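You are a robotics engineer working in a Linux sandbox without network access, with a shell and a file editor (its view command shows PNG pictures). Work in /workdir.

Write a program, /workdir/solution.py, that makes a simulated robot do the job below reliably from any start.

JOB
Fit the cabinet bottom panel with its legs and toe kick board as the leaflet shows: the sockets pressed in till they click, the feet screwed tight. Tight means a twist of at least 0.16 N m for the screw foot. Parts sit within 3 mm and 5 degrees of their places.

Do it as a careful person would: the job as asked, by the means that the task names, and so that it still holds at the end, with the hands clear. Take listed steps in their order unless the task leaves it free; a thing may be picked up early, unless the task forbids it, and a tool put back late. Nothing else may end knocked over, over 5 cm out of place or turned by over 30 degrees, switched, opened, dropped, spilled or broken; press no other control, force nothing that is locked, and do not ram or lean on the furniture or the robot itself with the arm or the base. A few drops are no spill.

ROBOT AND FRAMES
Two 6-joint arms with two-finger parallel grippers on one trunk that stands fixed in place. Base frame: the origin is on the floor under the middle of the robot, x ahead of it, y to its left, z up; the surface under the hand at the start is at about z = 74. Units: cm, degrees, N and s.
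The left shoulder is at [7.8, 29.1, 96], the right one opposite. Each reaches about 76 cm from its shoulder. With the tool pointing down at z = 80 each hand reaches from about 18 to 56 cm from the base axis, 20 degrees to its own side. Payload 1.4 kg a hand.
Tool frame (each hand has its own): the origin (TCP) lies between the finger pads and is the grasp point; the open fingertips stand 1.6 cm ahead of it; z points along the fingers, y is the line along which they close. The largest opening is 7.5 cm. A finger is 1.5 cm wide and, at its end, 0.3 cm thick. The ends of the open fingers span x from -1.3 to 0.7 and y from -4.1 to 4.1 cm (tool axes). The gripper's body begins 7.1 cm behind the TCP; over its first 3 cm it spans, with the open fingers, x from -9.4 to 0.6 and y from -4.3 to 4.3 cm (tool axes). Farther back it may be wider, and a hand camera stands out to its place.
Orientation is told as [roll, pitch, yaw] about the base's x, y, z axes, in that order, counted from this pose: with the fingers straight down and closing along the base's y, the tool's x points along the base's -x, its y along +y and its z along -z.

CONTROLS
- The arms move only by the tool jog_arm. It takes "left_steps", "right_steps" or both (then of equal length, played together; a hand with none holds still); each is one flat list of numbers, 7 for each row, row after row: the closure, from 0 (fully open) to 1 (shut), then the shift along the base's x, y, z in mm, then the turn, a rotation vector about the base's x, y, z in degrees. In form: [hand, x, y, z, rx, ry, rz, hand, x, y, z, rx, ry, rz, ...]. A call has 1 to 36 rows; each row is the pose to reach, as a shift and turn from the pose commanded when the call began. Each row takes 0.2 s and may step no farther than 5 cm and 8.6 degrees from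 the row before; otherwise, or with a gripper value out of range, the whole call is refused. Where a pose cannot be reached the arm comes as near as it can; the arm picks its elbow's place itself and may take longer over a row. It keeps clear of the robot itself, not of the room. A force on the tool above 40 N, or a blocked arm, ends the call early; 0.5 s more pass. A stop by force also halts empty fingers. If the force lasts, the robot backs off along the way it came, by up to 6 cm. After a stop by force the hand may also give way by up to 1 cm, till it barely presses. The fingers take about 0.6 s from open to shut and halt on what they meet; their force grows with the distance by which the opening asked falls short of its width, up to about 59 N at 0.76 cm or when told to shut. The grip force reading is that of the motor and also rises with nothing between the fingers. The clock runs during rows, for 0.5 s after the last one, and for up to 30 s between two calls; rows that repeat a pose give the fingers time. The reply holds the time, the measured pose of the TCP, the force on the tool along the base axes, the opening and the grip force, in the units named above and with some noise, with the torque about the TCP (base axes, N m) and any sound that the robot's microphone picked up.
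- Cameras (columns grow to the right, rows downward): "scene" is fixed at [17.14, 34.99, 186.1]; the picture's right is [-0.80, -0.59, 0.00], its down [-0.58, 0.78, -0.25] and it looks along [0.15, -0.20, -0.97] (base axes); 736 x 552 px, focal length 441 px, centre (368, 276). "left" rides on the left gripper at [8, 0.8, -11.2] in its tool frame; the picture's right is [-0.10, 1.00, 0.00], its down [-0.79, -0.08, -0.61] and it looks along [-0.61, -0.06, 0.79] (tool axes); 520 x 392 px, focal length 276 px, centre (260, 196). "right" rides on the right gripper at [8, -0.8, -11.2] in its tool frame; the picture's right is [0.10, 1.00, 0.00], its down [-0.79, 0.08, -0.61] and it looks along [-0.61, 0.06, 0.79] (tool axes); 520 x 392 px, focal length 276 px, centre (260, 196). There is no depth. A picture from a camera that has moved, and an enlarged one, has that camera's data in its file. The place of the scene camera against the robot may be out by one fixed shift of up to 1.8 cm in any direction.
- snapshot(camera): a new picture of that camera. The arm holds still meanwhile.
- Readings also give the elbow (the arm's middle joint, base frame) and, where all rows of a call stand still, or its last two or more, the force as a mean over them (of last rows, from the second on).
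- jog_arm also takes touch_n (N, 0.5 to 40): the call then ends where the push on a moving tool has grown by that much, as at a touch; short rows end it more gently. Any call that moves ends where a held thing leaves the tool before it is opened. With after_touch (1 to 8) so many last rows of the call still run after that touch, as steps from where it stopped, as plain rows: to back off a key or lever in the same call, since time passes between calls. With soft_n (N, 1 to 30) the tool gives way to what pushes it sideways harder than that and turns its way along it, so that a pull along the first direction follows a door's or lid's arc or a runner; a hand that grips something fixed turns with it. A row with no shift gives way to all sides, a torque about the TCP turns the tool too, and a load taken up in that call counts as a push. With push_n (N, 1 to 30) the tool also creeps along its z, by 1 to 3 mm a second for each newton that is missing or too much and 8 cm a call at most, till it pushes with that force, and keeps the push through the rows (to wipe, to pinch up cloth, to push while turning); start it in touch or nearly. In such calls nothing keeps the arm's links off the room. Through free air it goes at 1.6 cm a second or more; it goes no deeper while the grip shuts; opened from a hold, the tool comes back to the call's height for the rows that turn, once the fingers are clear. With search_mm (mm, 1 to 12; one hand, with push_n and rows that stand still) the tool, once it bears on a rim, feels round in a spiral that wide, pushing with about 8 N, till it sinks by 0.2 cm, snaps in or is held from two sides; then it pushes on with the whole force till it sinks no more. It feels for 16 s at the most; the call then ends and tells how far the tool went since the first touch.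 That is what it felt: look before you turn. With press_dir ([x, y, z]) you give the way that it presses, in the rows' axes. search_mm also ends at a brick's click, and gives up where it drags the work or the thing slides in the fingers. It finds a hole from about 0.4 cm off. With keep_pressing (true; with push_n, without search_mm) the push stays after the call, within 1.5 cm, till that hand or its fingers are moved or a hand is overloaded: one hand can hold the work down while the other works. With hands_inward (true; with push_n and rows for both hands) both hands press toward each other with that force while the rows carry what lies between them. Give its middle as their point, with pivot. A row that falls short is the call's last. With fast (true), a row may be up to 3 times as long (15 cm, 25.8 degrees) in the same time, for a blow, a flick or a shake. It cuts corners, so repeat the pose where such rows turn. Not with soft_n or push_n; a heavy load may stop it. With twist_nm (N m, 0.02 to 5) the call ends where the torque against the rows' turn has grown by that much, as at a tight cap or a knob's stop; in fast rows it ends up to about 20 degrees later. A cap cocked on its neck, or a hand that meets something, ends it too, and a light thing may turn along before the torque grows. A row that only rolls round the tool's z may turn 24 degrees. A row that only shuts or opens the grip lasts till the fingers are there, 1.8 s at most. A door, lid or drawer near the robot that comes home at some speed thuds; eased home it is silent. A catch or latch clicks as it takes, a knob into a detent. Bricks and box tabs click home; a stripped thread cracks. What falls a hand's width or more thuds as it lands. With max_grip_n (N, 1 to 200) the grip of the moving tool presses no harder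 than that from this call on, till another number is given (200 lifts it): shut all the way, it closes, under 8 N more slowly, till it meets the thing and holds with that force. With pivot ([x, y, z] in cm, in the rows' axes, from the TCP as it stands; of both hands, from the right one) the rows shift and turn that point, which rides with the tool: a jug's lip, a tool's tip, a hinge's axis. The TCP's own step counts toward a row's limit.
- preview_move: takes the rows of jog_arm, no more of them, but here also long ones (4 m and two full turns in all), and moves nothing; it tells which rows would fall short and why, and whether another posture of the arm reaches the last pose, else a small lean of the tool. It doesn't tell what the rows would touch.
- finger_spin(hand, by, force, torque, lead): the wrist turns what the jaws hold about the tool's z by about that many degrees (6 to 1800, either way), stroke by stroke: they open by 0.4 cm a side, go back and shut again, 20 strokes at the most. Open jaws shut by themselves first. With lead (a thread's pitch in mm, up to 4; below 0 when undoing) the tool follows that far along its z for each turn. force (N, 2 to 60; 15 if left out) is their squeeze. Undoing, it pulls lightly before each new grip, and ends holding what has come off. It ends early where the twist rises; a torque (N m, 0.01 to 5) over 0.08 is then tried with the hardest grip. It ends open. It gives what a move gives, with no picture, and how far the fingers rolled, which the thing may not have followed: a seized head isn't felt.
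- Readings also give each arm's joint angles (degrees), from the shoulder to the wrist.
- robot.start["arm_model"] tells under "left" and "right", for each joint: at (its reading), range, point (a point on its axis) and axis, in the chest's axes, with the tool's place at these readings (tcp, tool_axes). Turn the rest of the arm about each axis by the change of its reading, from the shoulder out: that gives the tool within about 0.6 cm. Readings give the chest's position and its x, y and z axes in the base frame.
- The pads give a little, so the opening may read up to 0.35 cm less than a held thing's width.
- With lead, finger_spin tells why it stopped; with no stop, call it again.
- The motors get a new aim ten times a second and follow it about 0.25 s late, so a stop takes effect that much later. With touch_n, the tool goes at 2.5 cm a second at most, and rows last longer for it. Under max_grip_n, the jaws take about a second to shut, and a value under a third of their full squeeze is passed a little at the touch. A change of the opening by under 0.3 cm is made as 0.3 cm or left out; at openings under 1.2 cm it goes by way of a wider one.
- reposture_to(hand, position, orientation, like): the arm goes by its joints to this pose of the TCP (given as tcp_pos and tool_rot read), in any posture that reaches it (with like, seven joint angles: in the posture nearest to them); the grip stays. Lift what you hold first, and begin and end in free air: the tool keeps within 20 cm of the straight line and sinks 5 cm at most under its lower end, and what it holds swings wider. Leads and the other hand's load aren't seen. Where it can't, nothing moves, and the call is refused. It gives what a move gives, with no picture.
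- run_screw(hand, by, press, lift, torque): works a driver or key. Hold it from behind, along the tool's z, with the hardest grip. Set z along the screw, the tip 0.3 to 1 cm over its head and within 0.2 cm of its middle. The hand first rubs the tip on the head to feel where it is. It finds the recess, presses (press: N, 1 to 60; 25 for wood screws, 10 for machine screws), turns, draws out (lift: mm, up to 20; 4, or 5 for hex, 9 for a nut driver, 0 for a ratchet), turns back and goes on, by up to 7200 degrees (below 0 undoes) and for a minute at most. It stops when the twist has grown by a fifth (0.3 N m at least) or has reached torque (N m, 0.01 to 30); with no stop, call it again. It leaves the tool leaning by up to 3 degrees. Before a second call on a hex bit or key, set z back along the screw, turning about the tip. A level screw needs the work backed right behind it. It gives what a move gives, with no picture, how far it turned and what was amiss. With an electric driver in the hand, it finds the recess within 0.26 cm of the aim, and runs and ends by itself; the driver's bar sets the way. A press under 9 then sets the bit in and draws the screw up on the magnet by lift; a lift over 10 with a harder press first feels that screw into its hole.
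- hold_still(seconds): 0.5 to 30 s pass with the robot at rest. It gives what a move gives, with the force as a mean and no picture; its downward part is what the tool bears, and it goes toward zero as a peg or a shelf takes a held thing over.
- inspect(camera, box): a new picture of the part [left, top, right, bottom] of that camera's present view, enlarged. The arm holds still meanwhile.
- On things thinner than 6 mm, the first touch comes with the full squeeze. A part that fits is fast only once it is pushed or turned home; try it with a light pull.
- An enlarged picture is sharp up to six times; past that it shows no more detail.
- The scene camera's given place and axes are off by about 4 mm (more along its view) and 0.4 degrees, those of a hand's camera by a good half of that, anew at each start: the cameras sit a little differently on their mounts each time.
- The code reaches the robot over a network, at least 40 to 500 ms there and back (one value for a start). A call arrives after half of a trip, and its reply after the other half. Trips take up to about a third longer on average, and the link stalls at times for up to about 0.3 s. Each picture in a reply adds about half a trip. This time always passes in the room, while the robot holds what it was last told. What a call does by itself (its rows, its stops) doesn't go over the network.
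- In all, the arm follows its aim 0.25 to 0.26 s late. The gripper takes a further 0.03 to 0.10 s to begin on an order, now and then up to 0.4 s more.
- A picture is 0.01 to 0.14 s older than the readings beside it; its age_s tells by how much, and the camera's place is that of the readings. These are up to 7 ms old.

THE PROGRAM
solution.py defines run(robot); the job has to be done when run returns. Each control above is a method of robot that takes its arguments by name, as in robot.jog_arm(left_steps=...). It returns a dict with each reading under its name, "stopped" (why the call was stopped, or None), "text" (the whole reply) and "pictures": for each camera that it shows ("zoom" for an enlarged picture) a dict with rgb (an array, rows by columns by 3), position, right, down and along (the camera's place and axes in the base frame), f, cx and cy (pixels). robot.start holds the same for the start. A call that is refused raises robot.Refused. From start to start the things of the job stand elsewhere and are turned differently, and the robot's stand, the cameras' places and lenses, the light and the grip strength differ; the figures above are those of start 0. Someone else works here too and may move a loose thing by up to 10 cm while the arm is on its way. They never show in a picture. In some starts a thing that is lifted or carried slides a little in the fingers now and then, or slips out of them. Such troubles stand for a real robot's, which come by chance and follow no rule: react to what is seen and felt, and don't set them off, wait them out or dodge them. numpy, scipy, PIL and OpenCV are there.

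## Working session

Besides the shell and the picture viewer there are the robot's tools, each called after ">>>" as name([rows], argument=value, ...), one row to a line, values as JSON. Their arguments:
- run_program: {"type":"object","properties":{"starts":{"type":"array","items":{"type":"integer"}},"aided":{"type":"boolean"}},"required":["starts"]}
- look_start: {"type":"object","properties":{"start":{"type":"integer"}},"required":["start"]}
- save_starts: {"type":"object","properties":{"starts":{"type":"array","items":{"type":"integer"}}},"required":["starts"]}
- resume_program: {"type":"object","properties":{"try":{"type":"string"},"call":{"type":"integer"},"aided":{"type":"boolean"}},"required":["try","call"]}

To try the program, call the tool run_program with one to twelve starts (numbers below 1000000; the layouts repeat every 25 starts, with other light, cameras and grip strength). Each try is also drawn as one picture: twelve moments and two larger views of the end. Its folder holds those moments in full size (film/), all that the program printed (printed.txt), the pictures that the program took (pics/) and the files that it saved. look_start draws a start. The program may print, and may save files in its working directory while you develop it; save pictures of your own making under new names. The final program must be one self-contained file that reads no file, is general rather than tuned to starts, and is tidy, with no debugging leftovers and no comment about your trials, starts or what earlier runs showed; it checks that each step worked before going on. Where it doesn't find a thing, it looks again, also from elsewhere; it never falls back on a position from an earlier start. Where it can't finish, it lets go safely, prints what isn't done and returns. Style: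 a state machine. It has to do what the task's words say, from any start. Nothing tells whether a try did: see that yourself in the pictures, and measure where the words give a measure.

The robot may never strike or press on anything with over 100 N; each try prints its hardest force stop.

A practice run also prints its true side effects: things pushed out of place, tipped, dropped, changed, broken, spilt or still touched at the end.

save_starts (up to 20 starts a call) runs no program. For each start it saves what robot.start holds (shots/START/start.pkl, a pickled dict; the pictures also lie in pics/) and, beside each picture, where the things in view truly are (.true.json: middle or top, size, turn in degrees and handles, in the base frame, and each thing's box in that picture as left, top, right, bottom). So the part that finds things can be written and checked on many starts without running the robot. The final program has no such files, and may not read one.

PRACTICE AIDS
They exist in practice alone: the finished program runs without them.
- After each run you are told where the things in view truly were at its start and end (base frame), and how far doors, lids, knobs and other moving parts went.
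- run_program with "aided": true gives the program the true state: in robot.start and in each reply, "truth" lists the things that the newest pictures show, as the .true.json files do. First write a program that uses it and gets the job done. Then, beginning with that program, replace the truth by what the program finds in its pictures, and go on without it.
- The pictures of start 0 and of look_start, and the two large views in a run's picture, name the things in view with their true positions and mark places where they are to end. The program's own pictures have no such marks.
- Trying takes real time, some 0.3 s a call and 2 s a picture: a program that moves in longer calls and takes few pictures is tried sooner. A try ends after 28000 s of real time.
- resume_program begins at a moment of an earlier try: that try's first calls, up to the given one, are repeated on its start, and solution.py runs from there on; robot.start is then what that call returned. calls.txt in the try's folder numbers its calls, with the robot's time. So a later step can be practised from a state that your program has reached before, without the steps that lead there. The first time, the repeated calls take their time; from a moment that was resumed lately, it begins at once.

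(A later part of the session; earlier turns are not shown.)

```bash
cd /workdir; n=$(grep -n "^# -.* job" final.py | tail -1 | cut -d: -f1); grep -n "^# ---" final.py; sed -n '1690,2080p' final.py
```

```text
22:# ---------------------------------------------------------------- geometry
98:# ---------------------------------------------------------------- shapes
277:# ---------------------------------------------------------------- pictures
461:# ---------------------------------------------------------------- the arms
735:# ---------------------------------------------------------------- planning
1000:# ---------------------------------------------------------------- finding things
1151:# ---------------------------------------------------------------- what lies on the table
1502:# ---------------------------------------------------------------- working with a held part
1707:# ---------------------------------------------------------------- the job
        self.check()

    def lower(self):
        """Lowers the part where it is till something bears it."""
        for _ in range(25):
            if self.arm.pressing() > 2 or apply(self.frame, self.part.kind.shape.points)[:, 2].min() < TABLE_Z:
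                return
            self.arm.line(shifted(self.arm.tool, -1.2 * UP))

    def let_go(self):
        self.arm.weight = 0.0
        self.press(self.offset[2], 0)
        self.part.frame = self.frame
        self.arm.work_fingers(self.hold.width + self.hold.play)
        self.arm.line(backed_off(self.arm.tool))


# ---------------------------------------------------------------- the job

State = Enum('State', 'FIND_PANEL CALIBRATE SURVEY CHOOSE READ_TENON MEASURE_BOARD APPROACH GRASP CARRY SET_DOWN '
                      'LINE_UP ENTER PRESS_HOME VERIFY SCREW COMB HANG TRUE_BOARD VERIFY_BOARD RECOVER FINISH DONE')
STEPS = ([(kind, station) for kind in (SOCKETS, LEGS) for station in range(4)] + [(CLIPS, 2), (CLIPS, 3)]
         + [(FEET, station) for station in range(4)] + [(BOARDS, 2)])
UNDERNEATH = {'leg': 'socket', 'clip': 'leg', 'foot': 'leg'}
MOST_SETBACKS, MOST_STATES, MOST_SEARCHES, MOST_ENTRIES = 40, 1200, 3, 6
TIGHT_TWIST = 0.4


class Job:
    """The state machine: each state is a method that returns the next state."""

    def __init__(self, robot):
        self.robot, self.scene = robot, SceneCamera(robot)
        self.arms = [Arm(robot, 'left'), Arm(robot, 'right')]
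        self.world, self.steps, self.calibrated = None, list(STEPS), []
        self.arm, self.part, self.move, self.grip = self.arms[0], None, None, None
        self.searches, self.entries, self.setbacks, self.trouble = 0, 0, 0, ''
        self.lost_at, self.views = None, []

    def run(self, state=State.FIND_PANEL):
        for count in itertools.count():
            if state is State.DONE:
                return
            if count == MOST_STATES:
                state = self.give_up('it takes too many tries')
            try:
                state = getattr(self, state.name.lower())()
            except (Setback, self.robot.Refused, ValueError, IndexError) as trouble:
                self.setbacks += 1
                if state is State.FINISH:
                    self.report()
                    return
                state = State.RECOVER if self.setbacks < MOST_SETBACKS else self.give_up(str(trouble))

    def give_up(self, reason):
        self.trouble = reason
        return State.FINISH

    def report(self):
        for kind, station in self.steps:
            print(f'Not done: {kind.name}' + ('' if kind is BOARDS else f' at station {station + 1}'))
        print(f'Gave up: {self.trouble}' if self.steps else 'All parts are fitted.')

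    # ---- getting about

    def obstacles(self):
        return self.world.obstacles(self.grip and self.grip.part)

    def park(self, arm):
        if not arm.parked:
            arm.open_to(FULL_OPENING)
            travel(arm, arm.parking, self.obstacles())
            arm.parked = True

    def use(self, arm):
        """One arm works at a time."""
        self.park(self.arms[1 - self.arms.index(arm)])
        self.arm = arm

    def look_at(self, point, distances=(34, 40), slant=20, bearing=None, across=np.zeros(3)):
        """A hand camera's view of a point, about slant degrees off the vertical; None if neither hand gets there.

        bearing: the side from which to look.  across: a direction that is to lie along the picture's width.
        """
        for arm in sorted(self.calibrated, key=lambda arm: -arm.side * point[1] - 10 * (arm is self.arm)):
            tools = viewpoints(arm, point, distances, self.obstacles(), TABLE_Z + 16)
            if len(tools):
                cameras, joints = tools @ camera_in_tool(arm.side), arm.joints_near(tools)
                rays = cameras[:, :3, 3] - point
                wanted = UP if bearing is None else (rot_about('z', bearing) @ rot_about('y', slant))[:, 2]
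                costs = (np.maximum(np.degrees(np.arccos(0.9999 * unit(rays) @ wanted)), slant * (bearing is None)) - norm(rays) / 2
                         + abs(joints - arm.joints).max(1) / 5 + abs(joints[:, 5]) / 8 - 200 * abs(cameras[:, :3, 0] @ across))
                self.use(arm)
                arm.open_to(FULL_OPENING)
                travel(arm, tools[costs.argmin()], self.obstacles())
                return arm.look()
        return None

    def scene_view(self, point):
        """The scene camera's enlarged view round a point, with the arms marked as hiding things."""
        view = self.scene.zoom(point, 44)
        for arm in self.arms:
            arm.mark_in(view)
        return view

    def fit_panel(self, view, loosely=False, shape=PANEL):
        """The panel in a view, close to where it is taken to lie."""
        things = self.world.things(self.grip and self.grip.part) + ([(self.part.kind.shape, self.grip.frame)] if self.grip else [])
        spread, reach = ([1, 1, 0.2, 0.25, 0.25, 3], 1.2) if loosely else ([0.3, 0.3, 0.2, 0.25, 0.25, 0.5], 0.7)
        found = fit(view, shape, self.world.panel, spread, view.mask(things, 3), reach)
        return found

    def relocate_panel(self, view):
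        """Takes the panel to lie where this view and the scene camera's show it best."""
        world, last = self.world, self.world.panel
        views, places, merits = [view, self.scene_view(last[:3, 3])], [last], []
        for each in views:
            world.place_panel(best_match(each, PANEL, turned(PANEL, last, range(-24, 25, 3)), 12, each.hidden)[0])
            places.append(self.fit_panel(each, loosely=True).frame)
        for place in places:
            world.place_panel(place)
            merits.append(sum(found.support * ramp(found.cover, 0, 0.15) for found in map(self.fit_panel, views)) + 0.25 * (place is last))
        world.place_panel(places[np.argmax(merits)])

    def see_panel(self, view):
        """The panel's pose as this view has it, or None; the world follows if it has moved."""
        found = self.fit_panel(view)
        if found.support < 0.6 and found.cover > 0.07:
            self.relocate_panel(view)
            found = self.fit_panel(view)
        if found.support < 0.35:
            return None
        if found.cover > 0.07:
            self.world.place_panel(found.frame)
        return found.frame

    def see_board(self, view, guess):
        """The board's pose near its seat, as the scene camera has it against the panel; None if it doesn't show.

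        From so high up the panel's white ends merge with its face, so they are fitted too.
        """
        if self.see_panel(view) is None:
            return None
        panel = self.fit_panel(view, shape=THICK_PANEL)
        if panel.support > 0.3 and panel.cover > 0.07:
            self.world.place_panel(panel.frame)
        hidden = self.world.hiding(view, BOARD, guess, self.part)
        start, _ = best_match(view, BOARD, [guess @ pose([along, 0, 0]) for along in sorted(np.arange(-9, 9.1, 0.5), key=abs)], 0.7, hidden)
        found = fit(view, BOARD, start, [1, 0.5, 0.03, 0.2, 0.2, 1.5], hidden, 0.7, guess[:3, :3])
        return found.frame if shows_there(found, BOARDS) and found.support > 0.5 else None

    def clip_turn(self, view, clip, station):
        """By how much the clip at a station is turned off the front."""
        seat, angles = self.world.seats(CLIPS, station)[0], np.arange(-60, 61, 3)
        hidden = self.world.hiding(view, CLIP, seat, clip)
        scores = [match(view, CLIP, seat @ turn('z', angle), 0, hidden)[0] - abs(angle) / 2000 for angle in angles]
        found = fit(view, CLIP, seat @ turn('z', angles[np.argmax(scores)]), [0.1, 0.1, 0.05, 0.2, 0.2, 3], hidden, 0.3)
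        return wrapped(yaw_of(found.frame) - yaw_of(seat))

    def lose(self, part, view=None):
        if part in self.world.loose:
            self.world.loose.remove(part)
        self.world.missed.append(part)
        self.setbacks += 1
        if self.setbacks >= MOST_SETBACKS:
            return self.give_up(f'the {part.kind.name} is lost')
        self.lost_at, self.views = part.middle, [view] if view else []
        return State.SURVEY

    # ---- finding out where things are

    def find_panel(self):
        for attempt in range(4):
            for arm in self.arms:
                arm.reposture(joints_for(arm.side, turn('z', 8 * attempt * arm.side) @ arm.parking))
                arm.parked = True
            panel = self.scene.find_panel()
            if panel is not None:
                self.world = World(panel)
                return State.CALIBRATE
        return self.give_up('the panel is not to be seen')

    def calibrate(self):
        for arm in self.arms:
            if arm not in self.calibrated:
                self.use(arm)
                if not calibrate(arm, self.world.panel, self.obstacles()):
                    self.world = None
                    raise Setback(f'the {arm.name} camera does not find the panel')
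                self.calibrated.append(arm)
        return State.SURVEY

    def survey(self):
        """Looks over the table till all things are found, beginning where the last one was lost."""
        world, first = self.world, self.world.fixtures[1][0] is UNSEEN
        points = [world.panel[:3, 3] + [x, side * y, 0] for side in (-1, 1) for x, y in ((-12, 17), (12, 17), (12, 41), (-12, 41))]
        views, self.views = self.views, []
        if first:
            views = [view for view in map(self.look_at, points) if view]
            for arm in self.arms:
                self.park(arm)
            views.append(self.scene.look())
            world.find_table(views)
            world.find_leaflet(views[-1])
            world.update(views)
        start = world.panel[:3, 3] if self.lost_at is None else self.lost_at
        points += [start] * 2 + [world.panel[:3, 3] + [x, y, 0] for x, y in ((-18, 0), (17, 0), (0, 28), (0, -28), (0, 54), (0, -54))]
        for count, point in enumerate(sorted(points, key=lambda point: norm(point - start))):
            if not any(world.missing(kind) for kind, _ in self.steps):
                break
            view = self.look_at(point, (26, 32), 25 + 8 * self.searches, 100 * self.searches + 180 * count + 90)
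            if view:
                views = views[-5:] + [view]
                self.see_panel(view)
                if len(views) > 1:
                    world.update(views)
        self.searches = self.searches + 1 if any(world.missing(kind) for kind, _ in self.steps) else 0
        self.lost_at = None
        if first:
            world.racks = [(RACK, upright(part.frame, TABLE_Z)) for part in world.parts(BOARDS)]
        return State.CHOOSE

    def read_tenon(self):
        """Finds how a standing leg's tenon is turned, from its holder or from the side."""
        part, world = self.part, self.world
        if part.sunk and world.parts(HOLDERS[0]):
            part.frame = upright(pose(part.frame[:3, 3], world.parts(HOLDERS[0])[0].frame[:3, :3]), part.frame[2, 3])
            part.examined = True
            return State.CHOOSE
        point, choices, others = apply(part.frame, [0, 0, 1.5]), [], world.things(part) + world.supports()
        sights = apply(part.frame, [[x, y, 0.3] for x, y in rectangle(1.8, 1.8)] + [[0, 0, 5]])
        for arm in self.arms:
            tools = viewpoints(arm, point, (20, 25, 30, 36), self.obstacles(), TABLE_Z + 9)
            for tool, eye in zip(tools, (tools @ camera_in_tool(arm.side))[:, :3, 3]):
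                slant = np.degrees(np.arccos(unit(eye - point)[2]))
                blocked = np.any([shape.blocks(apply(inv(at), eye), apply(inv(at), sights), norm(sights - eye) - 0.5) for shape, at in others], 0)
                choices.append((max(52 - slant, 0) + abs(arm.joints_near(tool) - arm.joints).max() / 10 + norm(eye - point) / 5 + 25 * blocked.sum()
                                + 8 * (arm is not self.move.arm) + 20 * sum(norm(eye - tried) < 12 for tried in part.read_from), arm, tool, eye))
        if not choices:
            part.out_of_sight = True
            return State.CHOOSE
        _, arm, tool, eye = min(choices, key=lambda choice: choice[0])
        self.use(arm)
        arm.open_to(FULL_OPENING)
        travel(arm, tool, self.obstacles())
        view = arm.zoom(arm.look(), part.middle, 11)
        found = read_tenon(view, part.frame, world.hiding(view, LEG, part.frame, part))
        if found.score >= 0.35:
            part.frame = upright(found.frame, part.frame[2, 3]) if lean_of(found.frame) < 4 else found.frame
        elif not part.confirmed:
            return self.lose(part, view)
        part.read_from.append(eye)
        part.examined = found.support > 0.6 or len(part.read_from) > 2
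        return State.CHOOSE

    def measure_board(self):
        """Finds the board's ends and how it lies from above, and if need be from both sides where its brackets are."""
        part, world, former, tries = self.part, self.world, self.part.frame, len(self.part.read_from)
        side = (22, yaw_of(former) + 180 * tries - 90, former[:3, 0] / 4) if tries else (0, None, former[:3, 0])
        view = self.look_at(part.middle + 4 * UP, (28, 33, 38), *side) or self.scene_view(part.middle)
        fits = []
        for frames, _ in world.rests(BOARDS, np.r_[part.middle[:2], apply(former, BOARD.corners)[:, 2].min()], yaw_of(former)):
            hidden = world.hiding(view, BOARD, frames[3], part)
            guess, _ = best_match(view, BOARD, frames, 6, hidden)
            fits.append(fit_fallen(view, guess, hidden) if fits else fit(view, BOARD, guess, [1, 1, 0.5, 0.2, 0.2, 8], hidden, 0.8))
        found = max(fits, key=lambda result: result.support + result.score + 0.2 * (result is fits[0]))
        if not (shows_there(found, BOARDS) or part.confirmed or tries):
            return self.lose(part, view)
        if shows_there(found, BOARDS) and (found.cover > part.cover or not tries):
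            part.frame = upright(found.frame, max(found.frame[2, 3], TABLE_Z)) if lean_of(found.frame) < 8 else found.frame
            part.cover = found.cover
        part.read_from.append(view)
        part.frame, plain = world.facing(part.read_from, part, former)
        part.examined = ((plain > 0.5 or part.face_down) and part.cover > 0.85) or tries > 1
        return State.CHOOSE

    # ---- moving a part

    def choose(self):
        """Decides which part is moved next, with which hand, and where to; a fallen board may cover the one that is due."""
        if not self.steps:
            return State.FINISH
        world, (kind, station) = self.world, self.steps[0]
        if (kind.name, station) in world.fitted:
            self.part = world.fitted[kind.name, station]
            return State.SCREW
        parts, seats = [part for part in world.parts(kind) if part.seated] or world.parts(kind), world.seats(kind, station)
        fallen = [part for part in world.loose if part.fallen]
        if not parts and not (fallen and self.searches):
            return State.SURVEY if self.searches < MOST_SEARCHES else self.give_up(f'no {kind.name} is to be found')
        choice = None
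        if kind is not BOARDS or (parts[0].examined and not fallen):
            choice = (kind is LEGS and self.rescue()) or world.best_move(self.arms, parts, seats)
        if not choice and (fallen or kind is BOARDS):
            self.part = world.parts(BOARDS)[0]
            if not self.part.examined:
                return State.MEASURE_BOARD
            choice = fallen and world.best_lift(self.arms, self.part)
        wanted = world.parts(kind) or fallen
        if not choice and (fallen or not world.racks or any(world.alone(part).best_move(self.arms, [part], seats) for part in wanted)):
            choice = self.clear_way(wanted)
        if not choice:
            self.searches, world.lumps, world.racks = self.searches + 1, world.lumps + world.racks, []
            if self.searches > MOST_SEARCHES:
                return self.give_up(f'no {kind.name} can be reached')
            return [self.lose(part) for part in wanted][0]
        self.part, self.move = choice
        if self.move.final and kind is LEGS and not self.part.examined:
            return State.READ_TENON
        return State.MEASURE_BOARD if self.part.kind is BOARDS and not self.part.examined else State.APPROACH

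    def rescue(self):
        """A part that has to be brought forward before the legs stand in the way, and its move."""
        for part in self.world.loose:
            if part.kind.holds and not part.handy:
                part.handy = part.set_downs > 1 or not self.world.endangered(self.arms, part)
                move = not part.handy and self.world.aside(self.arms, part, self.world.obstacles(part))
                if move:
                    return part, move
        return None

    def clear_way(self, wanted):
        """A thing that lies close to one of the wanted parts, and the move that takes it aside."""
        def gap(other):
            return min(norm(apply(other.frame, other.kind.shape.points) - part.middle).min() for part in wanted if part is not other)

        others = [other for other in self.world.loose if other.kind.holds and [other] != wanted and other.set_downs < 3]
        for other in sorted(others, key=lambda other: gap(other) + 3 * other.set_downs):
            move = gap(other) < 14 and self.world.aside(self.arms, other, self.world.obstacles(other))
            if move:
                return other, move
        return None

    def approach(self):
        """Brings the hand before the part and makes sure that it still lies there."""
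        part, move, world = self.part, self.move, self.world
        self.use(move.arm)
        move.arm.open_to(move.hold.width + move.hold.play)
        travel(move.arm, backed_off(part.frame @ move.grip), self.obstacles())
        if part.face_down:
            part.examined, part.read_from = False, []
            return State.GRASP
        view, before = move.arm.look(), part.frame
        hidden = world.hiding(view, part.shape, part.frame, part)
        guess, _ = best_match(view, part.shape, [before], 1.5, hidden)
        if part.fallen:
            found = fit(view, BOARD, before, [0.2, 0.2, 0.1, 0.5, 0.5, 0.5], hidden, 0.6)
        elif part.kind is BOARDS:
            guess = before @ pose([0, (inv(before) @ guess)[1, 3], 0])
            found = fit(view, BOARD, guess, [0.1, 1, 0.02, 0.5, 0.1, 4], hidden, 0.5, before[:3, :3])
        else:
            found = fit(view, part.shape, guess, ON_TABLE if lean_of(guess) % 170 < 3 else LYING, hidden)
        found = found._replace(frame=found.frame if part.kind.period else without_spin(found.frame, before))
        moved = step_between(before, found.frame)
        if found.cover > 0.2 and not shows_there(found, part.kind):
            return State.GRASP if part.confirmed else self.lose(part, view)
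        part.frame = found.frame
        if norm(part.middle - apply(before, part.kind.shape.middle)) > 1.2 or norm(moved[3:]) > (3 if part.kind is BOARDS else 12):
            part.examined, part.read_from = False, []
            return State.CHOOSE
        return State.GRASP

    def grasp(self):
        part, move, arm = self.part, self.move, self.arm
        tool, seated, part.seated = part.frame @ move.grip, part.seated, False
        arm.line(backed_off(tool, 0.5), tool)
        miss = step_between(tool, arm.tool)
        if norm(miss[:3]) < 0.8:
            arm.work_fingers(0)
        if norm(miss[:3]) >= 0.8 or not grips_something(arm, move.hold):
            raise Setback(f'the fingers missed the {part.kind.name}')
        self.grip, self.entries = Grip(move, part), 0
        if seated and move.final and abs(self.grip.offset[5]) < 45:
            return State.TRUE_BOARD if part.kind is BOARDS else State.PRESS_HOME
        if move.hold.pad == PAST_TIPS:
            arm.line(self.grip.tool_for())
            return State.SET_DOWN
        arm.line(shifted(tool, LIFT * UP))
        self.grip.check()
        if arm.pressing() < -3:
            raise Setback(f'the {part.kind.name} does not come free')
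        part.sunk = False
        if part.kind is not BOARDS:
            self.grip.refit(arm.look(), self.world)
        return State.COMB if part.kind is BOARDS and move.final and norm(self.grip.place[:2]) < 3 else State.CARRY

    def redirect(self, direct):
        """Gives the held part a new goal: its seat (if direct), a stop, or else the place that it came from."""
        grip, part, world, (kind, station) = self.grip, self.part, self.world, self.steps[0]
        held = self.move._replace(grip=inv(grip.held))
        if part.kind is kind:
```

```bash
cd /workdir; sed -n '2080,2465p' final.py
```

```text
        if part.kind is kind:
            _, move = world.best_move(self.arms, [part], world.seats(kind, station), held, direct) or (part, None)
        else:
            move = world.aside(self.arms, part, world.obstacles(part), held)
        self.move = move or held._replace(target=part.frame, final=False)
        grip.goal = self.move.target

    def carry(self):
        """Takes the part over its goal, or to a stop if it has slid so that the hand can't work there."""
        grip, arm = self.grip, self.grip.arm
        rise = self.part.kind.rise if self.move.final else LIFT
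        tools, slid = grip.tool_for()[None], step_between(self.move.grip, inv(grip.held))
        if (norm(slid[:3]) > 0.7 or norm(slid[3:]) > 8) and np.isinf(
                posture_costs(arm, tools, rise) + crowding_costs(arm, tools, [grip.hold], rise, self.obstacles())):
            self.redirect(direct=not self.part.failures)
            rise = self.part.kind.rise if self.move.final else LIFT
        tools = [shifted(grip.tool_by([self.part.kind.sweep * self.move.final, 0, 0]), (rise + more) * UP) for more in (2, 1.3, 0.6, 0)]
        tool = next((tool for tool in tools if joint_margin(arm.joints_near(tool)) > 12), tools[-1])
        travel(arm, tool, self.obstacles(), grip.load)
        grip.check()
        if not self.move.final:
            return State.SET_DOWN
        return State.COMB if self.part.kind is BOARDS else State.LINE_UP

    def set_down(self):
        grip, part, world = self.grip, self.part, self.world
        if part.kind is BOARDS and lean_of(grip.goal) < 8:
            grip.move_by([0, 0, 2], [0, 0, 0.6])
            grip.stand_level()
        elif grip.hold.pad != PAST_TIPS:
            if part.kind is not BOARDS:
                grip.refit(grip.arm.look(), world)
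            grip.arm.line(grip.tool_for(0.7))
            if grip.press(-0.1, 2, 5, (0, 0)) > 0.5 and len(world.lumps) < 5 and grip.goal is not part.frame:
                world.lumps.append((LUMP, pose(apply(grip.goal, part.kind.shape.middle) * [1, 1, 0] + TABLE_Z * UP)))
                grip.arm.line(shifted(grip.arm.tool, LIFT * UP))
                self.redirect(direct=False)
                return State.CARRY
        grip.let_go()
        self.grip = None
        part.frame, part.sunk, part.shunned = grip.goal, False, []
        part.examined, part.read_from, part.out_of_sight = part.kind is BOARDS and not world.may_have_fallen(BOARDS), [], False
        part.set_downs += 1
        view = self.arm.look()
        score, _ = world.evidence([view], part.shape, part.frame, part)
        return State.CHOOSE if score > 0.5 or part.kind is BOARDS else self.lose(part, view)

    # ---- fitting a part

    def line_up(self):
        """Holds the part just over its seat, as a camera sees both."""
        grip, world, (kind, station) = self.grip, self.world, self.steps[0]
        seat, hover = inv(world.panel) @ self.move.target, grip.entry.touch + 0.6
        under = world.fitted.get((UNDERNEATH.get(kind.name), station))
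        grip.arm.settle()
        for look in range(3):
            view = grip.arm.look()
            grip.refit(view, world, doubtful=self.entries > 0)
            panel = self.see_panel(view)
            if panel is None and self.see_panel(self.scene_view(world.panel[:3, 3])) is None:
                raise Setback('the panel is not to be seen')
            grip.goal = (world.panel if panel is None else panel) @ seat
            self.move = self.move._replace(target=world.panel @ seat)
            if under:
                grip.goal = shifted(grip.goal, self.mouth_shift(view, under, grip.goal))
            off = grip.offset - np.r_[hover * UP, 0, 0, 0]
            if look and norm(off[:3]) < 0.5 and norm(off[3:]) < 3:
                break
            if norm(off[:2]) > max(off[2], 1.5):
                grip.arm.line(shifted(grip.arm.tool, 1.5 * UP))
                return State.CARRY
            grip.arm.line(*[grip.tool_for(hover + up) for up in (0.6 * off[2], 0)[int(off[2] < 1):]])
            grip.check()
        return State.ENTER

    def mouth_shift(self, view, under, goal):
        """How far the top of the socket or leg that takes the held part lies beside the goal's axis."""
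        shape = under.shape
        guess = pose(goal[:3, 3] + (under.frame[2, 3] - self.move.target[2, 3]) * UP, under.frame[:3, :3])
        things = [thing for thing in self.world.things(under) if thing[0].colour == 'black' and norm(thing[1][:2, 3] - guess[:2, 3]) > 2]
        hidden = view.mask(things + [(self.part.kind.shape, self.grip.frame)], 3)
        found = fit(view, shape, guess, [0.15, 0.15, 0.03, 1.5, 1.5, 0.2] if under.kind is LEGS else [0.15, 0.15, 0.03, 0.2, 0.2, 1], hidden, 0.4)
        shift = (apply(found.frame, shape.corners.max(0) * UP) - goal[:3, 3]) * [1, 1, 0]
        return shift if found.support > 0.4 else np.zeros(3)

    def enter(self):
        """Feels the part into its hole, in another manner at each try."""
        grip, kind, entry, tries = self.grip, self.part.kind, self.grip.entry, self.entries
        yaw = {'socket': 2 + tries / 2, 'leg': 6 + tries}.get(kind.name, 0)
        ways = grip.dips(self.obstacles())
        way = ways[tries // 2 % len(ways)]
        if kind is not FEET or grip.feel_rim(-1.25 * way):
            if tries >= MOST_ENTRIES:
                raise Setback(f'the {kind.name} does not go in')
            if tries % 2:
                grip.spiral((0.9 + 0.06 * tries, 0.3), (1, 2), yaw, 33)
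            elif kind is SOCKETS or (kind is FEET and not tries):
                grip.spiral((0.15 + 0.08 * tries, 0.6), (0, 3), yaw, 24)
            else:
                grip.tilt_in(way, yaw)
                if grip.offset[2] > entry.inside:
                    grip.spiral((0.6, 0.3), (2, 2), yaw, 14)
        if norm(grip.offset[:2]) < 1.0:
            grip.press(max(grip.offset[2] - 0.3, entry.touch - 1), entry.force, place=(0, 0) if kind is FEET else None)
        inside = grip.offset[2] < entry.inside and norm(grip.offset[:2]) < 0.9 and (kind is not FEET or grip.offset[2] > 0.6)
        return State.PRESS_HOME if inside or (kind is SOCKETS and (tries or grip.arm.clicked)) else self.draw_back()

    def draw_back(self):
        """Lifts the part off its hole for another try, unless it proves to be caught in there."""
        grip, part = self.grip, self.part
        height = grip.press(grip.entry.touch + (0.8 if part.kind is FEET else 1.3), 0, 8)
        if part.kind is FEET and not grip.swings():
            grip.press(height - 0.8, grip.entry.force)
            return self.leave()
        if part.kind is SOCKETS and (grip.arm.clicked or height < grip.entry.touch - 0.2):
            return self.leave(pressed=grip.arm.clicked or part.failures > 1)
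        self.entries += 1
        if self.entries > MOST_ENTRIES + 1:
            raise Setback(f'the {part.kind.name} does not go home')
        return State.LINE_UP

    def leave(self, pressed=True):
        """Lets go of a part in its hole; one that is not pressed home yet is taken anew."""
        part = self.part
        self.grip.let_go()
        self.grip = None
        if pressed:
            return State.VERIFY
        part.failures, part.seated = part.failures + 1, True
        return State.CHOOSE if part.failures < MOST_ENTRIES else self.give_up(f'the {part.kind.name} does not click')

    def press_home(self):
        grip, kind = self.grip, self.part.kind
        if kind is SOCKETS:
            inside = grip.offset[2] < grip.entry.inside
            for force in (18, 23, 27, 31, 35) if inside else (18, 25):
                if not (grip.arm.clicked or grip.arm.stopped):
                    grip.press(grip.offset[2], force)
            if not grip.arm.clicked:
                return self.leave(pressed=False) if inside and grip.arm.stopped else self.draw_back()
        elif kind is not FEET:
            for force in (2, 2, 2, 2, 4, 7, 11):
                if grip.offset[2] > 0.25:
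                    grip.press(max(grip.offset[2] - 2, -0.2), force)
            if grip.offset[2] > 0.45:
                if kind is LEGS:
                    grip.take_anew()
                return self.draw_back()
        if kind is CLIPS:
            self.true_clip()
        return self.leave()

    def true_clip(self):
        """Turns the held clip till its eye points straight to the front."""
        grip, world = self.grip, self.world
        for _ in range(4):
            view = grip.arm.look()
            grip.refit(view, world)
            self.see_panel(view)
            error = wrapped(yaw_of(grip.frame) - yaw_of(world.panel) - 180)
            if abs(error) < 0.7:
                return
            grip.goal = grip.goal @ turn('z', -error)
            grip.press(grip.offset[2], 0.5, 2)

    def verify(self):
        """Looks whether the part sits on its seat."""
        part, world, (kind, station) = self.part, self.world, self.steps[0]
        seat, clicked = inv(world.panel) @ self.move.target, kind is SOCKETS and self.arm.clicked
        raised = pose(1.25 * UP * (kind is FEET))
        for bearing in (None, 90, -90):
            view = self.arm.look() if bearing is None else self.look_at(part.middle, (26, 32), 45, bearing)
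            if view:
                self.see_panel(view)
                part.frame, part.sunk = world.panel @ seat @ raised, bool(kind.sunk)
                askew = self.clip_turn(view, part, station) if kind is CLIPS else 0
                part.frame = part.frame @ turn('z', askew)
                score, weight = world.evidence([view], part.shape, part.frame, part)
                if score > 0.45 and 3.5 < abs(askew) < 30 and bearing is None and part.failures < 2:
                    part.failures, part.seated = part.failures + 1, True
                    return State.GRASP
                if clicked or score > 0.45:
                    world.loose.remove(part)
                    world.fitted[kind.name, station] = part
                    if kind is not FEET:
                        self.steps.pop(0)
                    return State.CHOOSE
        return self.lose(part)

    def screw(self):
        """Turns a foot in, stroke by stroke, and tightens it."""
        part, world, (kind, station) = self.part, self.world, self.steps[0]
        arm, grips = choose_stroke(self.arms, part.frame, world.obstacles(part))
        if not arm:
            choice = self.clear_way([part])
            if not choice:
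                return self.give_up('there is no room to turn a foot')
            self.part, self.move = choice
            return State.APPROACH
        hold, point = FEET.holds[0], part.frame[:3, 3]
        self.use(arm)
        arm.open_to(hold.width + hold.play)
        travel(arm, backed_off(part.frame @ grips[0]), self.obstacles())
        view = arm.look()
        self.see_panel(view)
        hidden = world.hiding(view, part.shape, part.frame, part)
        found = fit(view, part.shape, part.frame, [0.3, 0.3, 0.2, 1, 1, 0.1], hidden, 0.6)
        foot = shifted(part.frame, (found.frame[:3, 3] - part.frame[:3, 3]) * [0.5, 0.5, 0] * (found.support > 0.5))
        lowest = world.seats(kind, station)[0][2, 3]

        def aims(tools, force):
            return [arm.aim_for(foot @ tool, -force * UP, foot[:3, 3]) for tool in tools]

        arm.line(backed_off(foot @ grips[0], 0.5), foot @ grips[0])
        free_twist, turns = 0.1, 0.0
        while turns < 9:
            arm.work_fingers(0)
            if not grips_something(arm, hold):
                raise Setback('the fingers missed the foot')
            stopped = arm.play(aims(grips[1:], 3), twist_nm=0.25)
            reached = int(np.argmin([norm(step_between(foot @ grip, arm.tool)[3:]) for grip in grips]))
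            turns += reached * 7.5 / 360
            if stopped and self.tighten(foot, max(TIGHT_TWIST, free_twist + 0.28)):
                arm.work_fingers(hold.width + hold.play)
                arm.line(backed_off(arm.tool))
                part.frame = shifted(part.frame, (lowest - part.frame[2, 3]) * UP)
                self.steps.pop(0)
                return State.CHOOSE
            free_twist = free_twist if stopped else arm.twist
            part.frame = shifted(part.frame, -min(0.2 * reached * 7.5 / 360, part.frame[2, 3] - lowest) * UP)
            foot[2, 3] = part.frame[2, 3]
            arm.open_to(6.0)
            arm.play(aims([grips[reached]] * 2, 0))
            if arm.play(aims(grips[reached::-2], 0) + aims(grips[:1], 0), fast=True):
                raise Setback('the hand was stopped on its way round the foot')
            arm.settle()
        del world.fitted[kind.name, station]
        world.loose.append(part)
        raise Setback('the foot does not get tight')

    def tighten(self, foot, twist):
        """Turns the held foot on by single degrees; whether the twist has come up."""
        arm = self.arm
        tool, point = arm.tool, pose(foot[:3, 3])
        for angle in range(1, 22):
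            arm.play([arm.aim_for(point @ turn('z', -angle) @ inv(point) @ tool, -min(4 * angle, 8) * UP, foot[:3, 3])])
            if arm.twist >= twist:
                arm.play([arm.joints_at(arm.tool)] * 2)
                return True
        return False

    # ---- hanging the board

    def follow_board(self):
        """Takes from the scene camera how the board lies in the fingers, since the hand's camera sees neither end."""
        grip = self.grip
        frame = self.see_board(self.scene_view(self.world.panel[:3, 3] + 4 * UP), grip.frame)
        if frame is not None:
            grip.held = inv(self.arm.tool) @ frame
        grip.goal = self.world.seats(BOARDS, 2)[0]

    def comb(self):
        """Strokes both clips parallel with the board's pins, from one side and then from the other."""
        grip, sweep = self.grip, BOARDS.sweep
        self.arm.settle()
        grip.move_by([sweep, 0.2, 2.6])
        self.follow_board()
        grip.move_by([sweep, 0.4, 2.4], [sweep, 0.4, 0.6])
        grip.stand_level()
        self.follow_board()
        grip.move_by([sweep, 0.4, 0.6], [PIN_GAP - 0.2, 0, 0.6])
        eyes = grip.place[0] - PIN_GAP
        grip.move_by([2, 0, 0.6], [2, 0, 2.4], [-sweep, 0, 2.4], [-sweep, 0.4, 0.6], [eyes + 0.3 - PIN_GAP, 0, 0.6])
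        return State.HANG

    def hang(self):
        """Sets the pins on the inner rims of the eyes and draws them outward till they drop in."""
        grip, entry = self.grip, self.grip.entry
        eyes = grip.place[0] + PIN_GAP
        inward, low = 0.15 + 0.1 * (self.entries % 4), entry.touch - 0.6
        grip.move_by([eyes - 2, 0, 0.6], [eyes - 2, 0, 2.6], [eyes, inward, 2.6], [eyes, inward, 2.1], [eyes, inward, 1.7])
        grip.push(np.linspace([eyes, inward, 1.7], [eyes, inward, low], 6), np.outer([0, 0, 0, 0, 0.3, 0.7], -entry.force * UP))
        if grip.place[2] > entry.inside:
            grip.push(np.linspace([eyes, inward, low], [eyes, -1.2, low], 12), np.outer(np.tile([1, 0.2], 6), -entry.force * UP))
        if grip.place[2] < entry.inside and grip.place[1] > -0.7:
            for force in (1, 2, 2, 4):
                if grip.place[2] > 0.2:
                    grip.push(np.linspace(grip.place, [grip.place[0], 0, -0.2], 4), [-force * UP] * 4)
        return State.TRUE_BOARD if grip.place[2] < 0.3 and grip.place[1] > -0.7 else self.lift_board()

    def lift_board(self):
        self.grip.move_by([*self.grip.place[:2], 2.6])
        self.entries += 1
        if self.entries > MOST_ENTRIES:
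            raise Setback('the pins do not go into the eyes')
        return State.COMB

    def true_board(self):
        """Swings the board on its clips till it stands flush with the panel's ends."""
        grip = self.grip
        grip.move_by([0, 0, 0.4])
        self.follow_board()
        for _ in range(6):
            grip.push([[0, 0, 0]] * 3, np.outer([0, 0.5, 0.5], -UP))
            if abs(grip.place[0]) < 0.07 and abs(grip.place[1]) < 0.12:
                break
            grip.move_by([0, 0, 0.4])
        grip.let_go()
        self.grip = None
        return State.VERIFY_BOARD

    def verify_board(self):
        """Looks, with the hands clear, whether the board stands on its seat and both eyes lie under its pins."""
        part, world = self.part, self.world
        for arm in self.arms:
            self.park(arm)
        part.frame, view = world.seats(BOARDS, 2)[0], self.scene_view(world.panel[:3, 3] + 4 * UP)
        frame = self.see_board(view, part.frame)
        if frame is None:
            return self.lose(part)
        part.frame, part.examined = frame, True
        along, across, *_, askew = step_between(np.eye(4), inv(world.seats(BOARDS, 2)[0]) @ frame)
        turns = [self.clip_turn(view, world.fitted['clip', station], station) for station in (2, 3)]
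        part.seated = max(np.abs(turns)) < 12 and abs(across) < 0.4
        if part.seated and abs(along) < min(0.11 + 0.03 * part.failures, 0.25) and abs(across) < 0.22 and abs(askew) < 1.2:
            world.loose.remove(part)
            world.fitted['board', 2] = part
            self.steps.pop(0)
            return State.CHOOSE
        part.failures, self.setbacks = part.failures + 1, self.setbacks + 1
        part.seated &= part.failures % 4 > 0
        return State.CHOOSE if self.setbacks < MOST_SETBACKS else self.give_up('the board does not stay in its place')

    # ---- after a setback, and at the end

    def recover(self):
        """Gets the hand clear; a part that it still holds is put back, one that it has lost is looked for."""
        arm, grip, part = self.arm, self.grip, self.part
        if grip and grips_something(arm, grip.hold):
            part.failures, grip.mishaps = part.failures + 1, grip.mishaps + 1
            arm.settle()
            if grip.mishaps < 4:
                arm.line(shifted(arm.tool, LIFT * UP))
                self.redirect(direct=False)
                return State.CARRY
            if grip.mishaps < 6:
                grip.lower()
        self.grip, arm.weight, shut = None, 0.0, arm.closure == 1
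        if grip:
            part.frame = grip.frame
        arm.work_fingers(min(max(arm.width, self.move.hold.width if self.move else 0) + 1.5, FULL_OPENING))
        arm.line(backed_off(arm.tool, 0.7 if arm.tool[2, 3] < TABLE_Z + 14 else 0.1))
        arm.reposture(arm.aim)
        if not self.world:
            self.calibrated = []
            return State.FIND_PANEL
        if len(self.calibrated) < 2:
            return State.CALIBRATE
        if part not in self.world.loose:
            return State.CHOOSE
        if self.move.final and norm((part.frame - self.move.target)[:2, 3]) < 2.5:
            arm.clicked = False
            return State.VERIFY_BOARD if part.kind is BOARDS else State.VERIFY
        if not grip:
            part.shunned.append(part.frame @ self.move.grip)
        if not (grip or shut):
            return State.CHOOSE
        return self.lose(part, self.scene_view(part.middle) if part.kind is BOARDS else None)

    def finish(self):
        """Puts down what a hand still holds, takes the hands clear and tells what is left to do."""
        if self.grip:
            grip, self.grip.goal = self.grip, self.part.frame
            travel(grip.arm, grip.tool_for(LIFT), self.obstacles(), grip.load)
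            grip.press(0, 2, 8, (0, 0))
            grip.let_go()
            self.grip = None
        if self.world:
            for arm in self.arms:
                self.park(arm)
        self.report()
        return State.DONE


def run(robot):
    Job(robot).run()
```

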